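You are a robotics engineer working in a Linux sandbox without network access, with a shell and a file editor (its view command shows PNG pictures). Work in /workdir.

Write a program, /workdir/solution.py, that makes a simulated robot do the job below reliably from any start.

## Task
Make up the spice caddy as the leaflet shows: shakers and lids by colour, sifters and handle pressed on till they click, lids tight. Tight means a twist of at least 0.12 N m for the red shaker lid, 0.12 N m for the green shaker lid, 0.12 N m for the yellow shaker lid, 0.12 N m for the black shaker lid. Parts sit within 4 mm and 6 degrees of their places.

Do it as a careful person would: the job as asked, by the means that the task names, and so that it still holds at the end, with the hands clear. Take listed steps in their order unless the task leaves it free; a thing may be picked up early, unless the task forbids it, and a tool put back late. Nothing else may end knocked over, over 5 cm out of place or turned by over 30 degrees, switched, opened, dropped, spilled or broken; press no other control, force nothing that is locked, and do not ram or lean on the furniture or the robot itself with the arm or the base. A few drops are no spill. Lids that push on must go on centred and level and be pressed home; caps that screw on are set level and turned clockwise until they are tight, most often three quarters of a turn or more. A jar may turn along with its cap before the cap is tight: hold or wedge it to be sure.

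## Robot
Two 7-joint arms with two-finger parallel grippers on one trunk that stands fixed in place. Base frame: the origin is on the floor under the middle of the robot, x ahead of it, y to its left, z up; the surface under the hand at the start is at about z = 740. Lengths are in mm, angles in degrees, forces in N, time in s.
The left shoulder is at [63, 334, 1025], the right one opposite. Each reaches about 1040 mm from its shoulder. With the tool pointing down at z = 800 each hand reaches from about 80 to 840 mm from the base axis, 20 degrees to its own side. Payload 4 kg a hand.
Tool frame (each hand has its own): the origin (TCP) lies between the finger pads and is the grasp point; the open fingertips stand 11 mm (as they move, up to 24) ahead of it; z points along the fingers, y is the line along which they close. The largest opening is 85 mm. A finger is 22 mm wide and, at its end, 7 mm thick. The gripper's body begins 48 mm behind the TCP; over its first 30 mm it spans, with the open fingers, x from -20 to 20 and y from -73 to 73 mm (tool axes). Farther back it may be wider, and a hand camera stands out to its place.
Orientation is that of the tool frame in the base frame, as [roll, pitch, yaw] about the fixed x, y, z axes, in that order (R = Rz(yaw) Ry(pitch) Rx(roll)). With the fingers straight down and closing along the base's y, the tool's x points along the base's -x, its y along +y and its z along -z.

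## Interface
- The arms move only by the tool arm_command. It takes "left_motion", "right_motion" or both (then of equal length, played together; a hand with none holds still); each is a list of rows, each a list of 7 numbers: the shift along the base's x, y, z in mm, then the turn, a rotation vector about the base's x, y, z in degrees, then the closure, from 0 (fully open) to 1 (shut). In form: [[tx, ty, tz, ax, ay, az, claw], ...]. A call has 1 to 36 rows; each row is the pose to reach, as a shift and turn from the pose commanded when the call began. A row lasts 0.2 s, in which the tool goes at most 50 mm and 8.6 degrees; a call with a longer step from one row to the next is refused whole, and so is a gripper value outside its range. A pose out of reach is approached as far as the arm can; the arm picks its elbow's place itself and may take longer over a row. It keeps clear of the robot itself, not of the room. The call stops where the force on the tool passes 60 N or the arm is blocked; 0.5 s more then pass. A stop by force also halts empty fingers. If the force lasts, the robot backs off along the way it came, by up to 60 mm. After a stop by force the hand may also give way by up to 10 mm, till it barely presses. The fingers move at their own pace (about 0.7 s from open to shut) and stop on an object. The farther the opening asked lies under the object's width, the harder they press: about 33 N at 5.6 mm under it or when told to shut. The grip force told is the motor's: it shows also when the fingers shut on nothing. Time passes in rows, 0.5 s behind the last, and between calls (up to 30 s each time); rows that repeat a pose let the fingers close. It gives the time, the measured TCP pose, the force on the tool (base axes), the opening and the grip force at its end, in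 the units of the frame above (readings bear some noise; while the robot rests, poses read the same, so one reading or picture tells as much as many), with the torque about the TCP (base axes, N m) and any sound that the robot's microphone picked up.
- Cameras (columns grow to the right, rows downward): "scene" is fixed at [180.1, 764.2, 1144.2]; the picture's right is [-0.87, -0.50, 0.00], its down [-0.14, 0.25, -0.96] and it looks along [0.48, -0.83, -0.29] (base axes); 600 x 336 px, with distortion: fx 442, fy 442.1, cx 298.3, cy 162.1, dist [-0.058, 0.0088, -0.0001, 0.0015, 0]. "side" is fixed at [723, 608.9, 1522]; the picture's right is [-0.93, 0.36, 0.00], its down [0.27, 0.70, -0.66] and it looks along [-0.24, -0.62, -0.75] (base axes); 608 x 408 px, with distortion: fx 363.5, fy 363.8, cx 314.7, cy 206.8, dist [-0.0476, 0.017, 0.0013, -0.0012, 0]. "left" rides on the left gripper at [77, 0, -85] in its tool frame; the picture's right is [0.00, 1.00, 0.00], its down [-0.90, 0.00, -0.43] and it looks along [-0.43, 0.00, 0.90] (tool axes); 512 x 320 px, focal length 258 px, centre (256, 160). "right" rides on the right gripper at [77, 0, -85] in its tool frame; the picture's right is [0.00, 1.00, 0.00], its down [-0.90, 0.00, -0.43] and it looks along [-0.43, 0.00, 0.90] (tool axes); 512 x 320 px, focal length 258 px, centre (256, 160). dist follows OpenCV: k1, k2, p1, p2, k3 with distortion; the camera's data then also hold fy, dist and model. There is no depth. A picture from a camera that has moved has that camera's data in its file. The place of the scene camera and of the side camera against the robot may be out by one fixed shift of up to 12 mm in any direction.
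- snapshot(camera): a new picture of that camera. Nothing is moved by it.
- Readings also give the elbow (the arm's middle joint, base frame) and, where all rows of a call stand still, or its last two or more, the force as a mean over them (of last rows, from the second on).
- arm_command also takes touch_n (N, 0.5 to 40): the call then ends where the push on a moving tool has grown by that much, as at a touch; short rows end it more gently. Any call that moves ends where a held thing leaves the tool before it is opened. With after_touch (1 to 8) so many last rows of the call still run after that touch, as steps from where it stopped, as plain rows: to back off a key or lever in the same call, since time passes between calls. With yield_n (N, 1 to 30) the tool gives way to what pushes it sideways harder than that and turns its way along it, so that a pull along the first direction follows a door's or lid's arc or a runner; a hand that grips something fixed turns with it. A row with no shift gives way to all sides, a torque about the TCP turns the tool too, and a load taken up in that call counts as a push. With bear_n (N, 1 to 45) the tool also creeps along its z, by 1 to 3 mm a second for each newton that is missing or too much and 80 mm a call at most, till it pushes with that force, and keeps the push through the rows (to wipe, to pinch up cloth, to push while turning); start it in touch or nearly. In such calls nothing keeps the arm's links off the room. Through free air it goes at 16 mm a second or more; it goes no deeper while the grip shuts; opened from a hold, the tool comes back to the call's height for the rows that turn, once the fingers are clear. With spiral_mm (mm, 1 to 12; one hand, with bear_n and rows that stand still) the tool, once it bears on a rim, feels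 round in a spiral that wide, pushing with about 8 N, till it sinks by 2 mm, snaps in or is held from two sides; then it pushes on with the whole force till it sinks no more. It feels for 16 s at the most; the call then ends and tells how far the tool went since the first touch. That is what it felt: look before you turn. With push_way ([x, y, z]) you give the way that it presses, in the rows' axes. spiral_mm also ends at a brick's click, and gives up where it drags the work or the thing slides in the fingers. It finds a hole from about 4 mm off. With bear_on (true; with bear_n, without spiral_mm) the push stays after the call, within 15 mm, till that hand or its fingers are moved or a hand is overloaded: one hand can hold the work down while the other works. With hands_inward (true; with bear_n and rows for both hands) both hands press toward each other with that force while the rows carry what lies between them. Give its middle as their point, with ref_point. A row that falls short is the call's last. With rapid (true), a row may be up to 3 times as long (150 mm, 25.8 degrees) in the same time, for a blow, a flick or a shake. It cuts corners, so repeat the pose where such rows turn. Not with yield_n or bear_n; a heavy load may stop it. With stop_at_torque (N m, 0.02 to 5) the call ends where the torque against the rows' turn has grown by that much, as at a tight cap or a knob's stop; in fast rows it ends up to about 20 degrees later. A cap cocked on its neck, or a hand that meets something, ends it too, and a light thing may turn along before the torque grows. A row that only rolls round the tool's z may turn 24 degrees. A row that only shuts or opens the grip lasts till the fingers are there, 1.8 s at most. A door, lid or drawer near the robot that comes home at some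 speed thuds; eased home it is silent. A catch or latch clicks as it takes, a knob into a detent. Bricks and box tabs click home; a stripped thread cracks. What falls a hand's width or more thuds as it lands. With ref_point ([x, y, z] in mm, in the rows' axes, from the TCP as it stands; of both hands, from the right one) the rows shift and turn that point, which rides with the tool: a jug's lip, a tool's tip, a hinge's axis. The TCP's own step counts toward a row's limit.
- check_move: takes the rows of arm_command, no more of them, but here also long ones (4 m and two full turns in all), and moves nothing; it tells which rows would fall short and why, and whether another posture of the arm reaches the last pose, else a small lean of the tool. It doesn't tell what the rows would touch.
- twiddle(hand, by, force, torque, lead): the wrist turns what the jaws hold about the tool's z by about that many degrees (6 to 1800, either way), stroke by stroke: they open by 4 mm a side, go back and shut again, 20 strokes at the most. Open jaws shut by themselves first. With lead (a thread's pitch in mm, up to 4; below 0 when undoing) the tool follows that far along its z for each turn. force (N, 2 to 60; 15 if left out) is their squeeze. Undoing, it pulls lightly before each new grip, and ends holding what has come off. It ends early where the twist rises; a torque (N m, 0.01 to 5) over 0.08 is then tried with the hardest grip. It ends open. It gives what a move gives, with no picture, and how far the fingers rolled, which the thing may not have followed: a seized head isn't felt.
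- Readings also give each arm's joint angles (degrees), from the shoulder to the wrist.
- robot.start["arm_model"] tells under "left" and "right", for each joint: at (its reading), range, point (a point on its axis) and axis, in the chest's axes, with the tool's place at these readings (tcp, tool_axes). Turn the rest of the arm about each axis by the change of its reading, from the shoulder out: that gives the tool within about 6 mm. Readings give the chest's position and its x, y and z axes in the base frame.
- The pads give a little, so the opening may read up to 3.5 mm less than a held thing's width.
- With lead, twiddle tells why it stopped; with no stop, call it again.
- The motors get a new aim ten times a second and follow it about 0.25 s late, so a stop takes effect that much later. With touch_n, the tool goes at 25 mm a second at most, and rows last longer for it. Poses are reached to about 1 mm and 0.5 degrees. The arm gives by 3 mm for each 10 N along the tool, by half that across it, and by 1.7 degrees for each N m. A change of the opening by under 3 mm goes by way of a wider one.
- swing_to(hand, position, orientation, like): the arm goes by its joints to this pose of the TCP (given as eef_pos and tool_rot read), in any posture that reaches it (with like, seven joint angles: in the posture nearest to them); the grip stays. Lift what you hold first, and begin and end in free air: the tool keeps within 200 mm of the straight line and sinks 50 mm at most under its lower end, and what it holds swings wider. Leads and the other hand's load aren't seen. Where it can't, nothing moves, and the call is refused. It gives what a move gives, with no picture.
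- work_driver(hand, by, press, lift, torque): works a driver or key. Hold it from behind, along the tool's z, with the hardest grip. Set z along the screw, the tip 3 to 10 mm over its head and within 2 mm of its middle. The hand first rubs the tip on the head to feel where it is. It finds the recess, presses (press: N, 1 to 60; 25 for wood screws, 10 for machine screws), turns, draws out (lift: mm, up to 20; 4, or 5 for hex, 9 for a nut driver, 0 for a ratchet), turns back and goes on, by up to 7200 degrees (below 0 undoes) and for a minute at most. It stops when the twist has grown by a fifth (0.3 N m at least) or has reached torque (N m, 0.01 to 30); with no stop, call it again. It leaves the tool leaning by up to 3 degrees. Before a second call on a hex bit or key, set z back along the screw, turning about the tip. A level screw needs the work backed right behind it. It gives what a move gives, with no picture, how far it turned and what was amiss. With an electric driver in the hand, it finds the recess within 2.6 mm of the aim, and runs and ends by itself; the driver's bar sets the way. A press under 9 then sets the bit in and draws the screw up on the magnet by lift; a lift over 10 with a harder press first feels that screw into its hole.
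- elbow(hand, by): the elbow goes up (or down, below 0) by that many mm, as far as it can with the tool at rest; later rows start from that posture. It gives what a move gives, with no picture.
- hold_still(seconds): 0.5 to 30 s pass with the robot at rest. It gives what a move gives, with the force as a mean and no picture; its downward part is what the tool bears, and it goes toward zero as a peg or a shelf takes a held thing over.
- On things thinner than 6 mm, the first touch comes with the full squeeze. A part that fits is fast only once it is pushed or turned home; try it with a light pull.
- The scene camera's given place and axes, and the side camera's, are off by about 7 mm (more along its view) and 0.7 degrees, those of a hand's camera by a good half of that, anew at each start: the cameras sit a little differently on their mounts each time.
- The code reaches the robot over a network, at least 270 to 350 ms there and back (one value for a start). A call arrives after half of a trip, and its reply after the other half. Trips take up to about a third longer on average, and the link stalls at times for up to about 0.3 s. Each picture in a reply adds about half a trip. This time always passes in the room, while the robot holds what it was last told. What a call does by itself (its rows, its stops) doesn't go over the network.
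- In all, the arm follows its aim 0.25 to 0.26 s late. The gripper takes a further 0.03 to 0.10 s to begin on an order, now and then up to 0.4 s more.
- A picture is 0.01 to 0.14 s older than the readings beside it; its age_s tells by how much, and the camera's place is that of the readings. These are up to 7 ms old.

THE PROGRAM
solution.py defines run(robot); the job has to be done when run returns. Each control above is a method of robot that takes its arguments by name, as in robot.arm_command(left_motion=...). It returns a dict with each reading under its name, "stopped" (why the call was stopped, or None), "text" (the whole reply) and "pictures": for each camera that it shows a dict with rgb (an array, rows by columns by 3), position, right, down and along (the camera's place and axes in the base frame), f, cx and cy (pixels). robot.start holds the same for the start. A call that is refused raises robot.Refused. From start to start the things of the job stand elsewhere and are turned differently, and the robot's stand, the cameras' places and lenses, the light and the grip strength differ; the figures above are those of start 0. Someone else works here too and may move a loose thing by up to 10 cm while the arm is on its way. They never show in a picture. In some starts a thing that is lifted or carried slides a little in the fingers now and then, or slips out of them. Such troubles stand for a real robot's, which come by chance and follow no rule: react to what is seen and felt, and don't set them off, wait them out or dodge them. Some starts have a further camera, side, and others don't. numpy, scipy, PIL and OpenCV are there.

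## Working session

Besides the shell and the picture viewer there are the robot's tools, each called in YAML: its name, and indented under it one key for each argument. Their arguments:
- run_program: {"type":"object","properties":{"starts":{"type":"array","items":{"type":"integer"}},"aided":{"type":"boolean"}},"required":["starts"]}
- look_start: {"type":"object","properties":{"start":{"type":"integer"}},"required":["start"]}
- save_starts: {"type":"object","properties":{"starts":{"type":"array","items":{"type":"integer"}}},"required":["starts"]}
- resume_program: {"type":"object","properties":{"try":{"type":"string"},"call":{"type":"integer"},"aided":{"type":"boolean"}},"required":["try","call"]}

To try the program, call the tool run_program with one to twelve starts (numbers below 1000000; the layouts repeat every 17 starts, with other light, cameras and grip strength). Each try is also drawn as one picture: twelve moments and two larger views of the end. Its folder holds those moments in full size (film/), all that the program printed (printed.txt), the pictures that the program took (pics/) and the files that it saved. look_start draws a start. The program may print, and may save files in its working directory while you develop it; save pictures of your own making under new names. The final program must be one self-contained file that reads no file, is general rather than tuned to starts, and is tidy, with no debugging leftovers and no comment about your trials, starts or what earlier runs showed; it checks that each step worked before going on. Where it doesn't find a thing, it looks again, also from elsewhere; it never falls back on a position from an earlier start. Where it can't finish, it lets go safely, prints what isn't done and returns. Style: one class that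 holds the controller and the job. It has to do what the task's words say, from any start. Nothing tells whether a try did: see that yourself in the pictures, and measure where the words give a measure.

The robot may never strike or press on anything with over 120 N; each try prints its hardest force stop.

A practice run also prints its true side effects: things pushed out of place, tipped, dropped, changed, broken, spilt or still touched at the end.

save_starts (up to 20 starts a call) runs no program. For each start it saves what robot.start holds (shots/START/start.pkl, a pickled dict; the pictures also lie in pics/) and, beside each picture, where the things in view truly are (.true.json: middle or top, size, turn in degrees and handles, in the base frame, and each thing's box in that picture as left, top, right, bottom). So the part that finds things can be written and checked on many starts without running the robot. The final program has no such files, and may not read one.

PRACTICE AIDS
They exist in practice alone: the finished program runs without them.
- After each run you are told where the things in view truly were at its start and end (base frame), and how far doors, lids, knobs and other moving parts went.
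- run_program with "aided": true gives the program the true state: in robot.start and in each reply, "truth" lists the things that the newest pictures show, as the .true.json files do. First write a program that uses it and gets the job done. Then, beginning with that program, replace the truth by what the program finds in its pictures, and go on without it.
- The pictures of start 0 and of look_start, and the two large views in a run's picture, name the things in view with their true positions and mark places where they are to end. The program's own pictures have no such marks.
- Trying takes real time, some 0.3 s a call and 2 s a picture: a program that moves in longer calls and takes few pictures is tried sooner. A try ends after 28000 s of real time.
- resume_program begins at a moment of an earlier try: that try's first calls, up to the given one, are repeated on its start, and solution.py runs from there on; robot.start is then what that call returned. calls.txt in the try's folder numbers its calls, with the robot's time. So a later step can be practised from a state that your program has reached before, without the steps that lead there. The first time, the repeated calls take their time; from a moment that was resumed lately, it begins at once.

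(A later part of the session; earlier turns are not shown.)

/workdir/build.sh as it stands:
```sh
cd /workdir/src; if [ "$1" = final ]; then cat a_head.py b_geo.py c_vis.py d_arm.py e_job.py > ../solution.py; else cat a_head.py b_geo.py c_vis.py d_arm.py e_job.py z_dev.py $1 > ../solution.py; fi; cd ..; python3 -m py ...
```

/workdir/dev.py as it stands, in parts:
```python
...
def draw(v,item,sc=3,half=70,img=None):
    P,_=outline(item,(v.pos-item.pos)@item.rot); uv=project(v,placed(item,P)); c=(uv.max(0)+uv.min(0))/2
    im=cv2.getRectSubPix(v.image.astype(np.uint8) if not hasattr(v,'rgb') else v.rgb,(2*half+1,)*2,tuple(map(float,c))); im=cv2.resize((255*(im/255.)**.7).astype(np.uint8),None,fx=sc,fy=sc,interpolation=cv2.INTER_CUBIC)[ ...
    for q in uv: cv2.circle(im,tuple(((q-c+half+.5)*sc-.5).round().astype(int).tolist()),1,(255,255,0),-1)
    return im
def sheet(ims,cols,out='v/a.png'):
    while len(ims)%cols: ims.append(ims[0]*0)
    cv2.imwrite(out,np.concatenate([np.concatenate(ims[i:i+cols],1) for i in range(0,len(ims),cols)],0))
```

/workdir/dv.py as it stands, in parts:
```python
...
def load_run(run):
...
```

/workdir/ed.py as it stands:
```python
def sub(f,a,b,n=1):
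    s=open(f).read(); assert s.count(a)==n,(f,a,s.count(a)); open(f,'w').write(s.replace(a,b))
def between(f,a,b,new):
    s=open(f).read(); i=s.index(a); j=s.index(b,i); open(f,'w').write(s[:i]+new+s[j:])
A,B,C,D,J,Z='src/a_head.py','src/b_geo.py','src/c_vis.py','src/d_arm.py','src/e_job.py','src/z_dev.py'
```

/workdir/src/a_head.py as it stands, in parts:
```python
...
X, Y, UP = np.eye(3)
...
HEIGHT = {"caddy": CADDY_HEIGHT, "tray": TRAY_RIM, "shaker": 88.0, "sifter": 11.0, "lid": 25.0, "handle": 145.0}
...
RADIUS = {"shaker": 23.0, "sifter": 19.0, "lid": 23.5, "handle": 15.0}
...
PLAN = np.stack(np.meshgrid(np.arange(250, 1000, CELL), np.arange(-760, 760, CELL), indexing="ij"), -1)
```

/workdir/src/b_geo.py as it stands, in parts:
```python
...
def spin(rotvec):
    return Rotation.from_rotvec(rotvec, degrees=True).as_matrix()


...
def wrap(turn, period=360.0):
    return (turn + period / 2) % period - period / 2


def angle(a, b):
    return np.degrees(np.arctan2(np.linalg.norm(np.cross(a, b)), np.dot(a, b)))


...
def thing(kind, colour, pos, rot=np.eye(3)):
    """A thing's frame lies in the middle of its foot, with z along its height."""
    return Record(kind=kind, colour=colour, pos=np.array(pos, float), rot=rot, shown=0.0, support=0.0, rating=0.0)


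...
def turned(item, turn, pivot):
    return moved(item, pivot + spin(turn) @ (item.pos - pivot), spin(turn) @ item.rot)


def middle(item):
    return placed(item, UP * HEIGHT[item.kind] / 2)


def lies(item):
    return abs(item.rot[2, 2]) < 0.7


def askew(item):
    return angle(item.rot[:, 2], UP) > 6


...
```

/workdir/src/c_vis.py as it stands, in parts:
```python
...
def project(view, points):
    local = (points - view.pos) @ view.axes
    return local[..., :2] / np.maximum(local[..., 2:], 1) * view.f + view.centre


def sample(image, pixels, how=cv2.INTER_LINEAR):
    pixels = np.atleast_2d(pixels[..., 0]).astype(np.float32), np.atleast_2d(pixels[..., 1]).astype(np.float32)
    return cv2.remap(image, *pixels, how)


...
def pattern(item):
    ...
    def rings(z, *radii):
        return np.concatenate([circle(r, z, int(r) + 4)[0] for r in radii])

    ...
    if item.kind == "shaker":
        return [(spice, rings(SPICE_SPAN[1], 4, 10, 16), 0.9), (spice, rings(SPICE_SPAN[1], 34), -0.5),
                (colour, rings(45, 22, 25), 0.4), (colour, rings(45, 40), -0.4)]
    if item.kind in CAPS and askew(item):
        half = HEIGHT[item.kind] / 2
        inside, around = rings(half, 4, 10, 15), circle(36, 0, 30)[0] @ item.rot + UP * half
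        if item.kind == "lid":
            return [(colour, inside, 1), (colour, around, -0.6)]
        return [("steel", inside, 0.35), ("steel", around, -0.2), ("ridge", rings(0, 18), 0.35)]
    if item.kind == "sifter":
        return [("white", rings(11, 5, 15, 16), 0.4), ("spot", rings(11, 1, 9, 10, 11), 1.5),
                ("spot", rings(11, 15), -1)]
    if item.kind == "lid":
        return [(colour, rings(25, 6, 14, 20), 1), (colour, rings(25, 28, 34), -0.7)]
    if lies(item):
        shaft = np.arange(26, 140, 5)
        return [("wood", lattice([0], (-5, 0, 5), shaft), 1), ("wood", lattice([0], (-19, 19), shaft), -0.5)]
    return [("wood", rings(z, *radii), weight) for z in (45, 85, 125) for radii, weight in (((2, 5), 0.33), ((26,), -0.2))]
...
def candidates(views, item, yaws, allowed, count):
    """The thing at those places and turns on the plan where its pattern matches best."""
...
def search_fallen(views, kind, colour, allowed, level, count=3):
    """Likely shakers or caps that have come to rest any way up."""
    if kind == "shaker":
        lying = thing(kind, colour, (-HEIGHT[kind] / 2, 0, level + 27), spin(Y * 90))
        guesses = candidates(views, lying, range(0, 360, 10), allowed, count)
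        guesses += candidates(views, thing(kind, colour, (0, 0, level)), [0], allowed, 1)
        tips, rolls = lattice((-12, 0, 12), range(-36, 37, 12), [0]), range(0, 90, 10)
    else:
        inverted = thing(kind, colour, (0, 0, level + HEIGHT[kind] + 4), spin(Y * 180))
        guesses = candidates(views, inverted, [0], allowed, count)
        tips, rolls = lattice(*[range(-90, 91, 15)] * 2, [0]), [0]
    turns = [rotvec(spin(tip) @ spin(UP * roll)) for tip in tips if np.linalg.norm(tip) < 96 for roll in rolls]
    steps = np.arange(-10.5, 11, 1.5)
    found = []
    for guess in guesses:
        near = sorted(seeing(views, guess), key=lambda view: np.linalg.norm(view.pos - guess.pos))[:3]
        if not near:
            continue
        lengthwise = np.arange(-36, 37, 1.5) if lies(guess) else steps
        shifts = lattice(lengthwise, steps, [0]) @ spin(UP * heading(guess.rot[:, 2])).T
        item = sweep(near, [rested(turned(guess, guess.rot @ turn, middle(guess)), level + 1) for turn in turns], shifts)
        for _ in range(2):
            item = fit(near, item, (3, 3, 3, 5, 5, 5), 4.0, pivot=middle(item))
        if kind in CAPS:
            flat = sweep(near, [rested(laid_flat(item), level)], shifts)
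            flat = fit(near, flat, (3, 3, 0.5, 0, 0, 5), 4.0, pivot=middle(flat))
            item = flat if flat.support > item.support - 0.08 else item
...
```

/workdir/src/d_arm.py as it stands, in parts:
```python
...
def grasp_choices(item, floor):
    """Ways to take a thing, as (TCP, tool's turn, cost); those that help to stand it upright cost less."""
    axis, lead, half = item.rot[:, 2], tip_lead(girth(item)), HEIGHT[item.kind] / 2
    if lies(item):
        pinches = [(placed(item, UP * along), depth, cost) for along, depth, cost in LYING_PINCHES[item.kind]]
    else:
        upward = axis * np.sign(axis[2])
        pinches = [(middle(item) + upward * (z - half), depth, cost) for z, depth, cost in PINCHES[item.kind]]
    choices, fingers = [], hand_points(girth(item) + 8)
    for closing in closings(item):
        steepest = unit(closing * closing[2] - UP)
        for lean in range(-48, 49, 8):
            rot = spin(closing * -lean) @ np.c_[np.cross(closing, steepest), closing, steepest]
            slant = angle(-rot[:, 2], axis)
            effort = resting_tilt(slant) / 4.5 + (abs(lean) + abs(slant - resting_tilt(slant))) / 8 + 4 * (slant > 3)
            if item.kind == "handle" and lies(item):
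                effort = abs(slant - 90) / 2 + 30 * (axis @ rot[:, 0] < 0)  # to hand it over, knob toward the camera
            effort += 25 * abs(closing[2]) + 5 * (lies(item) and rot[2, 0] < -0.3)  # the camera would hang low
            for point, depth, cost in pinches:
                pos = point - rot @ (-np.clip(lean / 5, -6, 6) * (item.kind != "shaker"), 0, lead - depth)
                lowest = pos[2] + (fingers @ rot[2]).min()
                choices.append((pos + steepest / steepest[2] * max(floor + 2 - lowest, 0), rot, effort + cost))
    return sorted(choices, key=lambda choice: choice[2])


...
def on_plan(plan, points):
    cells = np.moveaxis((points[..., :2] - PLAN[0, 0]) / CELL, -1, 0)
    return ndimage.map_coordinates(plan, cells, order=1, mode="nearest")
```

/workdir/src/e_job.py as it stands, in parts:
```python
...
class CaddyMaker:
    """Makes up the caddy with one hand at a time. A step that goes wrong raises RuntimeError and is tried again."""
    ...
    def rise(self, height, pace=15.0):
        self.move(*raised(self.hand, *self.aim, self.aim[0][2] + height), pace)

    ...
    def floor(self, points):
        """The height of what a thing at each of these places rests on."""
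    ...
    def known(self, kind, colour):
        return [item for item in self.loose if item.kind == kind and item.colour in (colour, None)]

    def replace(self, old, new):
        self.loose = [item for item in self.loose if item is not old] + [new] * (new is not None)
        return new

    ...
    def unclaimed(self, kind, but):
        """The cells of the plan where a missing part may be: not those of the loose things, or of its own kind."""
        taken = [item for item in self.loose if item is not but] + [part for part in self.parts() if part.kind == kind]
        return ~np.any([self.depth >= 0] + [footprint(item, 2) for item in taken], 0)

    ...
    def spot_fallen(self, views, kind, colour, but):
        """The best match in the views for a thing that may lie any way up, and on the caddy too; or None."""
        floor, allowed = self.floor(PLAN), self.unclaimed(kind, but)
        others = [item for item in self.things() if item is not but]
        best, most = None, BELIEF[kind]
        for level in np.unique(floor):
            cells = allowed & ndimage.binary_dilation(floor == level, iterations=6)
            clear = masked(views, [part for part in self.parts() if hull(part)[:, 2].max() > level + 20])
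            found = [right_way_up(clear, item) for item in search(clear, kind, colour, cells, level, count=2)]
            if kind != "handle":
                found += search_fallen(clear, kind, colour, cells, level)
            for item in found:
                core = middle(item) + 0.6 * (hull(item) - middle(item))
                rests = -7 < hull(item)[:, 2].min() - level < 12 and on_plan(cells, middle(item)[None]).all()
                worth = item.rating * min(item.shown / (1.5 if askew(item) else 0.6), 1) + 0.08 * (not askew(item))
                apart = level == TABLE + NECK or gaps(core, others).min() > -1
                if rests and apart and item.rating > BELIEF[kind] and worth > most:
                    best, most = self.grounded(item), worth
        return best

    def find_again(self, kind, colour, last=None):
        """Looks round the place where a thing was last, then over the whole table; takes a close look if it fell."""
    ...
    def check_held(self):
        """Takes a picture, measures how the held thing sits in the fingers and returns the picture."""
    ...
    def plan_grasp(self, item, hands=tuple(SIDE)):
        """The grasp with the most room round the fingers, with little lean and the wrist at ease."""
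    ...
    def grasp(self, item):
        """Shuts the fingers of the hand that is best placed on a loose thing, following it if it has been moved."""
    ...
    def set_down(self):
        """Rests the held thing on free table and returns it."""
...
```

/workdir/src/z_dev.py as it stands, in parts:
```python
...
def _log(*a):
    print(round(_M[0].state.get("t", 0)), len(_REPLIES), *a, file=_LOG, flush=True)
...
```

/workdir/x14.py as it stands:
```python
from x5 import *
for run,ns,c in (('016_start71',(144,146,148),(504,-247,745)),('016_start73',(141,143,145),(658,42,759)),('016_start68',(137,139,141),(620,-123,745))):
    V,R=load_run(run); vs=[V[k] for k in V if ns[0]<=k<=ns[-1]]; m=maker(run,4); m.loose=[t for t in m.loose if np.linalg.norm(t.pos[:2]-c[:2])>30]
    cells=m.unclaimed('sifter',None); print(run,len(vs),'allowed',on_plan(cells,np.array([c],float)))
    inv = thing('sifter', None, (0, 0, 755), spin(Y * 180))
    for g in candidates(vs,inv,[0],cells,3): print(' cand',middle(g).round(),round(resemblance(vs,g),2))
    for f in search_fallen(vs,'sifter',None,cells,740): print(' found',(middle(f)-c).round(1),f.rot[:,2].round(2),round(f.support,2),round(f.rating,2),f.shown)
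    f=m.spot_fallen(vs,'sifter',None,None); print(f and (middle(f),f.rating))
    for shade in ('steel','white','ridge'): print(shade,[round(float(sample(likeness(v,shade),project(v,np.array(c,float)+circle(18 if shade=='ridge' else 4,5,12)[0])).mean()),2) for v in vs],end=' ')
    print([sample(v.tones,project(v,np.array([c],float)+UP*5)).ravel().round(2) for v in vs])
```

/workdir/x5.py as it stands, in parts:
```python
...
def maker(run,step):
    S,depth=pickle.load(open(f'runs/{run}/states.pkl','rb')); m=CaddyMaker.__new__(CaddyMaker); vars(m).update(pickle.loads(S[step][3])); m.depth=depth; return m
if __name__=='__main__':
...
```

```bash
cd /workdir && python3 - <<'EOF'
from ed import *
sub(C,'''        return [("steel", inside, 0.35), ("steel", around, -0.2), ("ridge", rings(0, 18), 0.35)]
''','''        if lies(item):
            return [("steel", inside, 0.8), ("steel", around, -0.7), ("ridge", rings(0, 18), 0.3)]
        return [("steel", inside, 0.45), ("steel", around, -0.3), ("ridge", rings(0, 18), 0.45)]
''')
sub(C,'''        guesses = candidates(views, inverted, [0], allowed, count)
''','''        on_edge = thing(kind, colour, (-HEIGHT[kind] / 2, 0, level + RADIUS[kind] + 2), spin(Y * 90))
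        guesses = candidates(views, inverted, [0], allowed, count)
        guesses += candidates(views, on_edge, range(0, 180, 15), allowed, count - 1)
''')
sub(C,'''np.arange(-36, 37, 1.5) if lies(guess) else steps''','''np.arange(-36, 37, 1.5) if kind == "shaker" and lies(guess) else steps''')
EOF
python3 x14.py | grep -v "cand\|^steel"; python3 x5.py v/b.png 013_start86 013_start87 013_start88 013_start90 2>&1 | cut -c1-110 | grep -v " 0 0 r0.[5-9][0-9] [0-9]*s plan [-0-9]* [-0-9]*$"
```

```text
016_start71 3 allowed [ True]
 found [-0.  -0.1  0.5] [ 0. -0. -1.] 0.59 0.47 3.0
 found [ 121.7 -195.1   12.5] [-0.07  0.72 -0.69] 0.59 0.44 2.6600985221674875
 found [123.2  96.6  20.3] [-0.    0.98  0.18] 0.61 0.34 2.0
 found [-0.7  0.2  6.9] [-0.15 -0.32 -0.94] 0.79 0.6 3.0
 found [100.8  79.1  15.2] [ 0.87 -0.    0.5 ] 0.56 0.41 2.0
(array([ 503.26212297, -246.80917159,  751.68175283]), np.float32(0.5996772))
016_start73 3 allowed [ True]
 found [119.7 -98.1  -2.6] [-0.9  -0.01 -0.44] 0.61 0.48 1.5471698113207548
 found [-55.3 -95.2  -0.4] [ 1.   -0.02  0.  ] 0.46 0.23 1.8630136986301369
 found [-32.3 264.    1.1] [-0.97  0.09  0.22] 0.68 0.24 1.0
 found [-0.5 -0.3  0. ] [-0.52 -0.86 -0.  ] 0.79 0.58 3.0
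 found [119.6 -98.1  -2.5] [-0.9  -0.01 -0.44] 0.61 0.47 1.5345911949685536
(array([657.54158355,  41.72716782, 758.79999985]), np.float32(0.5750343))
016_start68 2 allowed [ True]
 found [-0.4 -0.1  1.3] [ 0.05 -0.14 -0.99] 0.95 0.85 2.0
 found [187.6 203.4  12.6] [-0.46  0.88  0.12] 0.68 0.48 0.5773195876288659
 found [ 99.5 -91.9  13.8] [-1.    0.02  0.  ] 0.53 0.42 2.0
 found [-0.5 -0.1  1.3] [ 0.06 -0.14 -0.99] 0.97 0.87 2.0
 found [172.4 -97.5  12.1] [-0.78 -0.03 -0.63] 0.94 0.83 1.0
(array([ 619.54842279, -123.12470383,  748.29979339]), np.float32(0.8715147))
Traceback (most recent call last):
  File "/workdir/x5.py", line 20, in <module>
    p=m.plan_grasp(f)
  File "<string>", line 361, in plan_grasp
AttributeError: 'CaddyMaker' object has no attribute 'failed'
```

```bash
cd /workdir && python3 - <<'EOF'
from ed import *
sub(J,'''                worth = item.rating * min(item.shown / (1.5 if askew(item) else 0.6), 1) + 0.08 * (not askew(item))
''','''                leans = abs(wrap(angle(item.rot[:, 2], UP), 90)) > 4
                worth = item.rating * min(item.shown / (1.5 if askew(item) else 0.6), 1)
                worth += -0.15 * leans if askew(item) else 0.08
''')
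sub('x5.py','m.depth=depth;','m.depth=depth; m.failed=[];')
EOF
python3 x14.py | grep -v "cand\|^steel\|found"; python3 x5.py v/b.png 013_start86 013_start87 013_start88 013_start90 2>&1 | cut -c1-110 | grep -v " 0 0 r0.[5-9][0-9] [0-9]*s plan [-0-9]* [-0-9]*$"
```

```text
016_start71 3 allowed [ True]
(array([ 503.99029214, -247.0931252 ,  745.50000009]), np.float32(0.46516934))
016_start73 3 allowed [ True]
(array([657.54158355,  41.72716782, 758.79999985]), np.float32(0.5750343))
016_start68 2 allowed [ True]
(array([ 619.54842279, -123.12470383,  748.29979339]), np.float32(0.8715147))
013_start87 254 lid red NONE [('red shaker lid', [511.0, -119.0, 759.0], 162), ('red shaker lid', [511.0, -119
013_start87 272 lid green NONE [('green shaker lid', [147.0, 135.0, 58.0], 180), ('green shaker lid', [147.0, 
013_start88 213 sifter None NONE [('white sifter', [530.0, -165.0, 745.0], 0), ('white sifter', [569.0, 40.0, 
013_start88 258 lid red NONE [('red shaker lid', [540.0, -9.0, 786.0], 180), ('red shaker lid', [540.0, -9.0, 
013_start90 268 lid green NONE [('green shaker lid', [518.0, 139.0, 838.0], 27), ('green shaker lid', [518.0, 
```

```bash
cd /workdir && cat > x15.py <<'EOF'
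from x5 import *
ims=[]
for run,n,c,col,lv in (('013_start88',258,(540,-9,786),'red',774),('013_start87',254,(511,-119,759),'red',740),('013_start90',268,(518,139,838),'green',825)):
    V,R=load_run(run); vs=[V[k] for k in V if n-4<=k<=n][-2:]; m=maker(run,7); m.loose=[t for t in m.loose if t.kind=='handle']
    cells=m.unclaimed('lid',None)&ndimage.binary_dilation(m.floor(PLAN)==lv,iterations=6); print(run,len(vs),'allowed',on_plan(cells,np.array([c],float)))
    for f in search_fallen(vs,'lid',col,cells,lv):
        if np.linalg.norm(middle(f)-c)<40: print(' found',(middle(f)-c).round(1),f.rot[:,2].round(2),round(f.support,2),round(f.rating,2),round(f.shown,1))
    ims+=[draw(v,thing('lid',col,np.array(c)-UP*12),sc=2,half=60,dots=False) for v in vs]
sheet(ims,6)
EOF
python3 x15.py
```

```text
013_start88 2 allowed [ True]
 found [-0.   0.5  0.5] [-0. -0. -1.] 0.47 0.33 2.0
 found [-0.9  1.2  3.3] [ 0.02 -0.03 -1.  ] 0.55 0.37 2.0
 found [-0.   0.6  0.8] [ 0. -0. -1.] 0.49 0.34 2.0
013_start87 2 allowed [ True]
 found [ 2.1 -2.2 -2.1] [-0.01 -0.36 -0.93] 0.61 0.48 1.0
 found [ 3.9 -5.9 -6.5] [-0. -0. -1.] 0.5 0.42 1.0
013_start90 2 allowed [ True]
 found [0.3 1.  1.6] [ 0.38 -0.16  0.91] 0.55 0.47 2.0
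 found [ 0.3 -0.2 -0.7] [ 0.45 -0.16  0.88] 0.78 0.66 2.0
```

View /workdir/v/a.png

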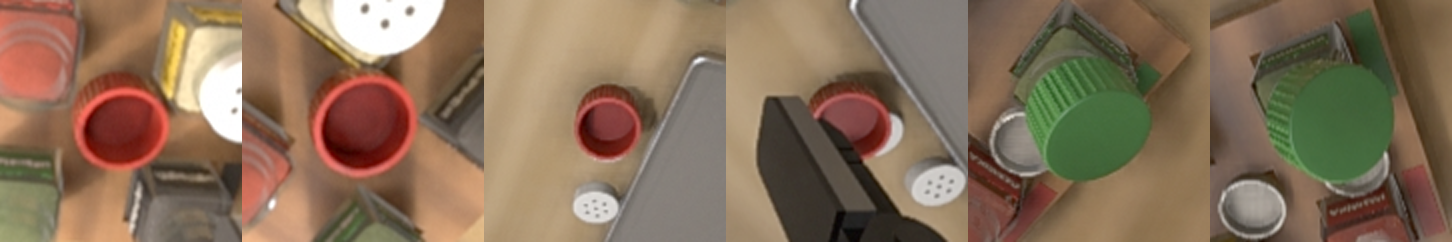

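```bash
cd /workdir && python3 - <<'EOF'
from x5 import *
V,R=load_run('013_start88'); vs=[V[k] for k in V if 254<=k<=258][-2:]
g=np.array([540,-8.5,799.]); a=np.radians(np.arange(0,360,5)); rr=np.arange(17,25.1,.5)
for v in vs:
    P=g+np.stack([np.outer(rr,np.cos(a)),np.outer(rr,np.sin(a)),np.zeros((len(rr),len(a)))],-1)
    print(np.round(sample(v.image,project(v,P))[...,0].mean(1)).astype(int))
EOF
cat > src/o_flip.py <<'EOF'
_OPT.update(skip=[4, 5, 6, 8, 9, 10, 12, 13, 14, 15, 16])
_tw = CaddyMaker.twiddle; _N = [0]
def _twiddle(s, turn, **o):
    _N[0] += 1
    if _N[0] == 1:
        turn = (720, 150, 60)[int(s.caddy.pos[1]) % 3]
        r = dict(_tw(s, turn, **o)); r["text"] = ""; return r
    r = _tw(s, turn, **o); _log("TW", r["text"][-200:].replace("\n", "|")); return r
CaddyMaker.twiddle = _twiddle
def _hook(s, step):
    if step == 7:
        item = max(s.known("sifter", None), key=lambda t: s.plan_grasp(t).worth)
        others = [t for t in s.known("sifter", None) if t is not item]
        item = s.replace(item, turned(item, X * 180, middle(item)))
        try:
            for _ in range(3):
                s.grasp(item); s.rise(28, pace=8); s.check_held(); item = s.set_down()
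                if not askew(item): break
            item = s.find_again("sifter", None, item)
        except RuntimeError as e: print("hook", e)
        _k = CaddyMaker.known
        CaddyMaker.known = lambda s, kind, colour: [t for t in _k(s, kind, colour) if not any(t is o for o in others)]
_OPT["hook"] = _hook
EOF
sh build.sh o_flip.py
```

```text
[ 94  97 101 108 118 133 150 168 185 197 203 201 193 180 165 148 134]
[ 75  77  80  86  95 111 132 155 176 191 197 195 186 171 154 138 125]
1717 solution.py
```

run_program:
  starts: [68,71,77,83]
  aided: true

```text
start 68: the program ran to its end; ended at 911 s after 350 calls; force stops 0; side effects: none; picture: runs/017_start68/film.png
truly, at the start (base frame, mm): spice caddy middle [655.0, -46.0, 757.0], turned -85.0 degrees; paprika shaker middle [687.0, 126.0, 788.0], turned -116.0 degrees; oregano shaker middle [604.0, 231.0, 788.0], turned -91.0 degrees; garlic shaker middle [507.0, 224.0, 784.0], turned 86.0 degrees; pepper shaker middle [713.0, 365.0, 784.0], turned -168.0 degrees; white sifter middle [467.0, -159.0, 745.0], turned 53.0 degrees; red shaker lid middle [685.0, -352.0, 756.0], turned 90.0 degrees; white sifter middle [504.0, -276.0, 745.0], turned 70.0 degrees; green shaker lid middle [685.0, -232.0, 756.0], turned 90.0 degrees; white sifter middle [600.0, -350.0, 749.0], turned 90.0 degrees; yellow shaker lid middle [685.0, -412.0, 756.0], turned 90.0 degrees; white sifter middle [600.0, -410.0, 749.0], turned 90.0 degrees; black shaker lid middle [685.0, -292.0, 756.0], turned 90.0 degrees; caddy handle middle [645.0, -465.0, 819.0], turned 90.0 degrees; lid tray middle [645.0, -350.0, 754.0], turned -90.0 degrees; shaker tray middle [654.0, 186.0, 746.0], turned -87.0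 degrees
truly, at the end (base frame, mm): spice caddy middle [458.0, -26.0, 757.0], turned -85.0 degrees; paprika shaker middle [621.0, 5.0, 784.0], turned 82.0 degrees; oregano shaker middle [604.0, 231.0, 788.0], turned -91.0 degrees; garlic shaker middle [507.0, 224.0, 784.0], turned 86.0 degrees; pepper shaker middle [713.0, 365.0, 784.0], turned -168.0 degrees; white sifter middle [467.0, -159.0, 745.0], turned 53.0 degrees; red shaker lid middle [621.0, 5.0, 827.0], turned 64.0 degrees; white sifter middle [504.0, -276.0, 745.0], turned 70.0 degrees; green shaker lid middle [685.0, -232.0, 756.0], turned 90.0 degrees; white sifter middle [621.0, 5.0, 826.0], turned -4.0 degrees; yellow shaker lid middle [685.0, -412.0, 756.0], turned 90.0 degrees; white sifter middle [600.0, -410.0, 749.0], turned 90.0 degrees; black shaker lid middle [685.0, -292.0, 756.0], turned 90.0 degrees; caddy handle middle [645.0, -465.0, 819.0], turned 90.0 degrees; lid tray middle [645.0, -350.0, 754.0], turned -90.0 degrees; caddy leaflet middle [888.0, -118.0, 873.0], turned -88.0 degrees
setback in install lid red (the lid does not come tight)
setback in install lid red (the right hand met something on its way down)
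setback in install lid red (the red lid is not to be seen)
setback in install lid red (the red lid is not to be seen)
setback in install lid red (the red lid is not to be seen)
setback in install lid red (the red lid is not to be seen)
not done: install lid red
not done: install lid green
not done: install lid yellow
not done: install lid black
not done: install handle
not done: inspect
fitted 2 t 910.3 calls 351 real 984

start 71: the program ran to its end; ended at 1972 s after 701 calls; force stops 0; side effects: none; picture: runs/017_start71/film.png
truly, at the start (base frame, mm): spice caddy middle [705.0, 5.0, 757.0], turned -74.0 degrees; paprika shaker middle [761.0, 204.0, 788.0], turned -84.0 degrees; oregano shaker middle [660.0, 294.0, 788.0], turned -91.0 degrees; garlic shaker middle [663.0, 215.0, 788.0], turned -105.0 degrees; pepper shaker middle [767.0, 277.0, 788.0], turned -145.0 degrees; white sifter middle [530.0, -165.0, 745.0], turned -108.0 degrees; red shaker lid middle [735.0, -302.0, 756.0], turned 90.0 degrees; white sifter middle [672.0, -209.0, 749.0], turned -91.0 degrees; green shaker lid middle [735.0, -182.0, 756.0], turned 90.0 degrees; white sifter middle [650.0, -300.0, 749.0], turned 90.0 degrees; yellow shaker lid middle [735.0, -362.0, 756.0], turned 90.0 degrees; white sifter middle [569.0, -354.0, 745.0], turned -5.0 degrees; black shaker lid middle [735.0, -242.0, 756.0], turned 90.0 degrees; caddy handle middle [708.0, -443.0, 757.0], turned 93.0 degrees; shaker tray middle [711.0, 249.0, 746.0], turned -87.0 degrees; lid tray middle [695.0, -300.0, 754.0], turned -90.0 degrees
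truly, at the end (base frame, mm): spice caddy middle [528.0, -4.0, 757.0], turned -74.0 degrees; paprika shaker middle [378.0, -80.0, 784.0], turned -104.0 degrees; oregano shaker middle [660.0, 294.0, 788.0], turned -91.0 degrees; garlic shaker middle [663.0, 215.0, 788.0], turned -105.0 degrees; pepper shaker middle [767.0, 277.0, 788.0], turned -145.0 degrees; white sifter middle [530.0, -165.0, 745.0], turned -108.0 degrees; red shaker lid middle [378.0, -80.0, 827.0], turned 59.0 degrees; white sifter middle [672.0, -209.0, 749.0], turned -91.0 degrees; green shaker lid middle [735.0, -182.0, 756.0], turned 90.0 degrees; white sifter middle [650.0, -300.0, 749.0], turned 90.0 degrees; yellow shaker lid middle [735.0, -362.0, 756.0], turned 90.0 degrees; white sifter middle [378.0, -80.0, 826.0], turned -83.0 degrees; black shaker lid middle [735.0, -242.0, 756.0], turned 90.0 degrees; caddy handle middle [708.0, -443.0, 757.0], turned 93.0 degrees; lid tray middle [695.0, -300.0, 754.0], turned -90.0 degrees; teal t-shirt middle [964.0, -474.0, 776.0], its own corners (two of the hem, then the upper outer ends) [[1043.0, -469.0, 745.0], [971.0, -478.0, 745.0], [915.0, -376.0, 745.0], [1019.0, -551.0, 745.0]], the middle of its top edge [880.0, -451.0, 749.0], 20% lying open
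setback in install sifter red (the fingers do not get round the sifter)
setback in install sifter red (the fingers do not get round the sifter)
setback in install sifter red (the fingers do not get round the sifter)
setback in install lid red (the lid does not come tight)
setback in install lid red (the right hand met something on its way down)
setback in install lid red (the red lid is not to be seen)
setback in install lid red (the red lid is not to be seen)
setback in install lid red (the red lid is not to be seen)
setback in install lid red (the red lid is not to be seen)
not done: install lid red
not done: install lid green
not done: install lid yellow
not done: install lid black
not done: install handle
not done: inspect
fitted 2 t 1971.4 calls 702 real 2097

start 77: the program ran to its end; ended at 558 s after 185 calls; force stops 0; side effects: none; picture: runs/017_start77/film.png
truly, at the start (base frame, mm): spice caddy middle [647.0, 29.0, 757.0], turned -94.0 degrees; paprika shaker middle [692.0, 262.0, 788.0], turned 101.0 degrees; oregano shaker middle [618.0, 327.0, 788.0], turned -76.0 degrees; garlic shaker middle [597.0, 252.0, 788.0], turned -88.0 degrees; pepper shaker middle [811.0, 291.0, 784.0], turned -139.0 degrees; white sifter middle [469.0, -91.0, 745.0], turned 61.0 degrees; red shaker lid middle [685.0, -252.0, 756.0], turned 90.0 degrees; white sifter middle [502.0, -170.0, 745.0], turned 128.0 degrees; green shaker lid middle [685.0, -132.0, 756.0], turned 90.0 degrees; white sifter middle [529.0, -246.0, 745.0], turned -136.0 degrees; yellow shaker lid middle [685.0, -312.0, 756.0], turned 90.0 degrees; white sifter middle [600.0, -310.0, 749.0], turned 90.0 degrees; black shaker lid middle [685.0, -192.0, 756.0], turned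 90.0 degrees; caddy handle middle [645.0, -365.0, 819.0], turned 90.0 degrees; shaker tray middle [645.0, 300.0, 746.0], turned -90.0 degrees; lid tray middle [645.0, -250.0, 754.0], turned -90.0 degrees
truly, at the end (base frame, mm): spice caddy middle [481.0, 66.0, 757.0], turned -101.0 degrees; paprika shaker middle [445.0, 119.0, 792.0], turned 82.0 degrees; oregano shaker middle [618.0, 327.0, 788.0], turned -76.0 degrees; garlic shaker middle [597.0, 252.0, 788.0], turned -88.0 degrees; pepper shaker middle [811.0, 291.0, 784.0], turned -139.0 degrees; white sifter middle [469.0, -91.0, 745.0], turned 61.0 degrees; red shaker lid middle [445.0, 119.0, 835.0], turned 140.0 degrees; white sifter middle [502.0, -170.0, 745.0], turned 128.0 degrees; green shaker lid middle [685.0, -132.0, 756.0], turned 90.0 degrees; white sifter middle [445.0, 119.0, 834.0], turned -159.0 degrees; yellow shaker lid middle [685.0, -312.0, 756.0], turned 90.0 degrees; white sifter middle [600.0, -310.0, 749.0], turned 90.0 degrees; black shaker lid middle [685.0, -192.0, 756.0], turned 90.0 degrees; caddy handle middle [645.0, -365.0, 819.0], turned 90.0 degrees; shaker tray middle [645.0, 300.0, 746.0], turned -90.0 degrees; lid tray middle [645.0, -250.0, 754.0], turned -90.0 degrees
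setback in install lid red (the lid does not come tight)
setback in install lid red (the right hand fell short of its aim)
setback in install lid red (the right hand fell short of its aim)
setback in install lid red (the right hand fell short of its aim)
setback in install lid red (the right hand fell short of its aim)
setback in install lid red (the right hand fell short of its aim)
not done: install lid red
not done: install lid green
not done: install lid yellow
not done: install lid black
not done: install handle
not done: inspect
fitted 2 t 557.4 calls 186 real 596

start 83: the program ran to its end; ended at 885 s after 349 calls; force stops 0; side effects: none; picture: runs/017_start83/film.png
truly, at the start (base frame, mm): spice caddy middle [604.0, 10.0, 757.0], turned -99.0 degrees; paprika shaker middle [640.0, 207.0, 788.0], turned 56.0 degrees; oregano shaker middle [473.0, 248.0, 784.0], turned -35.0 degrees; garlic shaker middle [555.0, 209.0, 788.0], turned -89.0 degrees; pepper shaker middle [655.0, 322.0, 788.0], turned -63.0 degrees; white sifter middle [550.0, -180.0, 749.0], turned 90.0 degrees; red shaker lid middle [635.0, -302.0, 756.0], turned 90.0 degrees; white sifter middle [550.0, -240.0, 749.0], turned 90.0 degrees; green shaker lid middle [663.0, -225.0, 756.0], turned -96.0 degrees; white sifter middle [550.0, -300.0, 749.0], turned 90.0 degrees; yellow shaker lid middle [658.0, -389.0, 756.0], turned -120.0 degrees; white sifter middle [561.0, -355.0, 749.0], turned -99.0 degrees; black shaker lid middle [756.0, -243.0, 752.0], turned -46.0 degrees; caddy handle middle [595.0, -415.0, 819.0], turned 90.0 degrees; lid tray middle [595.0, -300.0, 754.0], turned -90.0 degrees; shaker tray middle [604.0, 256.0, 746.0], turned -91.0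 degrees
truly, at the end (base frame, mm): spice caddy middle [535.0, 11.0, 757.0], turned -99.0 degrees; paprika shaker middle [377.0, 40.0, 784.0], turned -25.0 degrees; oregano shaker middle [473.0, 248.0, 784.0], turned -35.0 degrees; garlic shaker middle [555.0, 209.0, 788.0], turned -89.0 degrees; pepper shaker middle [655.0, 322.0, 788.0], turned -63.0 degrees; white sifter middle [550.0, -180.0, 749.0], turned 90.0 degrees; red shaker lid middle [377.0, 40.0, 827.0], turned 21.0 degrees; white sifter middle [377.0, 40.0, 826.0], turned -104.0 degrees; green shaker lid middle [663.0, -225.0, 756.0], turned -96.0 degrees; white sifter middle [550.0, -300.0, 749.0], turned 90.0 degrees; yellow shaker lid middle [658.0, -389.0, 756.0], turned -120.0 degrees; white sifter middle [561.0, -355.0, 749.0], turned -99.0 degrees; black shaker lid middle [756.0, -243.0, 752.0], turned -46.0 degrees; caddy handle middle [595.0, -415.0, 819.0], turned 90.0 degrees; lid tray middle [595.0, -300.0, 754.0], turned -90.0 degrees; teal t-shirt middle [864.0, -474.0, 776.0], its own corners (two of the hem, then the upper outer ends) [[943.0, -469.0, 745.0], [871.0, -478.0, 745.0], [815.0, -376.0, 745.0], [919.0, -551.0, 745.0]], the middle of its top edge [780.0, -451.0, 749.0], 20% lying open
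setback in install lid red (the lid does not come tight)
setback in install lid red (the right hand met something on its way down)
setback in install lid red (the red lid is not to be seen)
setback in install lid red (the red lid is not to be seen)
setback in install lid red (the red lid is not to be seen)
setback in install lid red (the red lid is not to be seen)
not done: install lid red
not done: install lid green
not done: install lid yellow
not done: install lid black
not done: install handle
not done: inspect
fitted 2 t 884.2 calls 350 real 960
```

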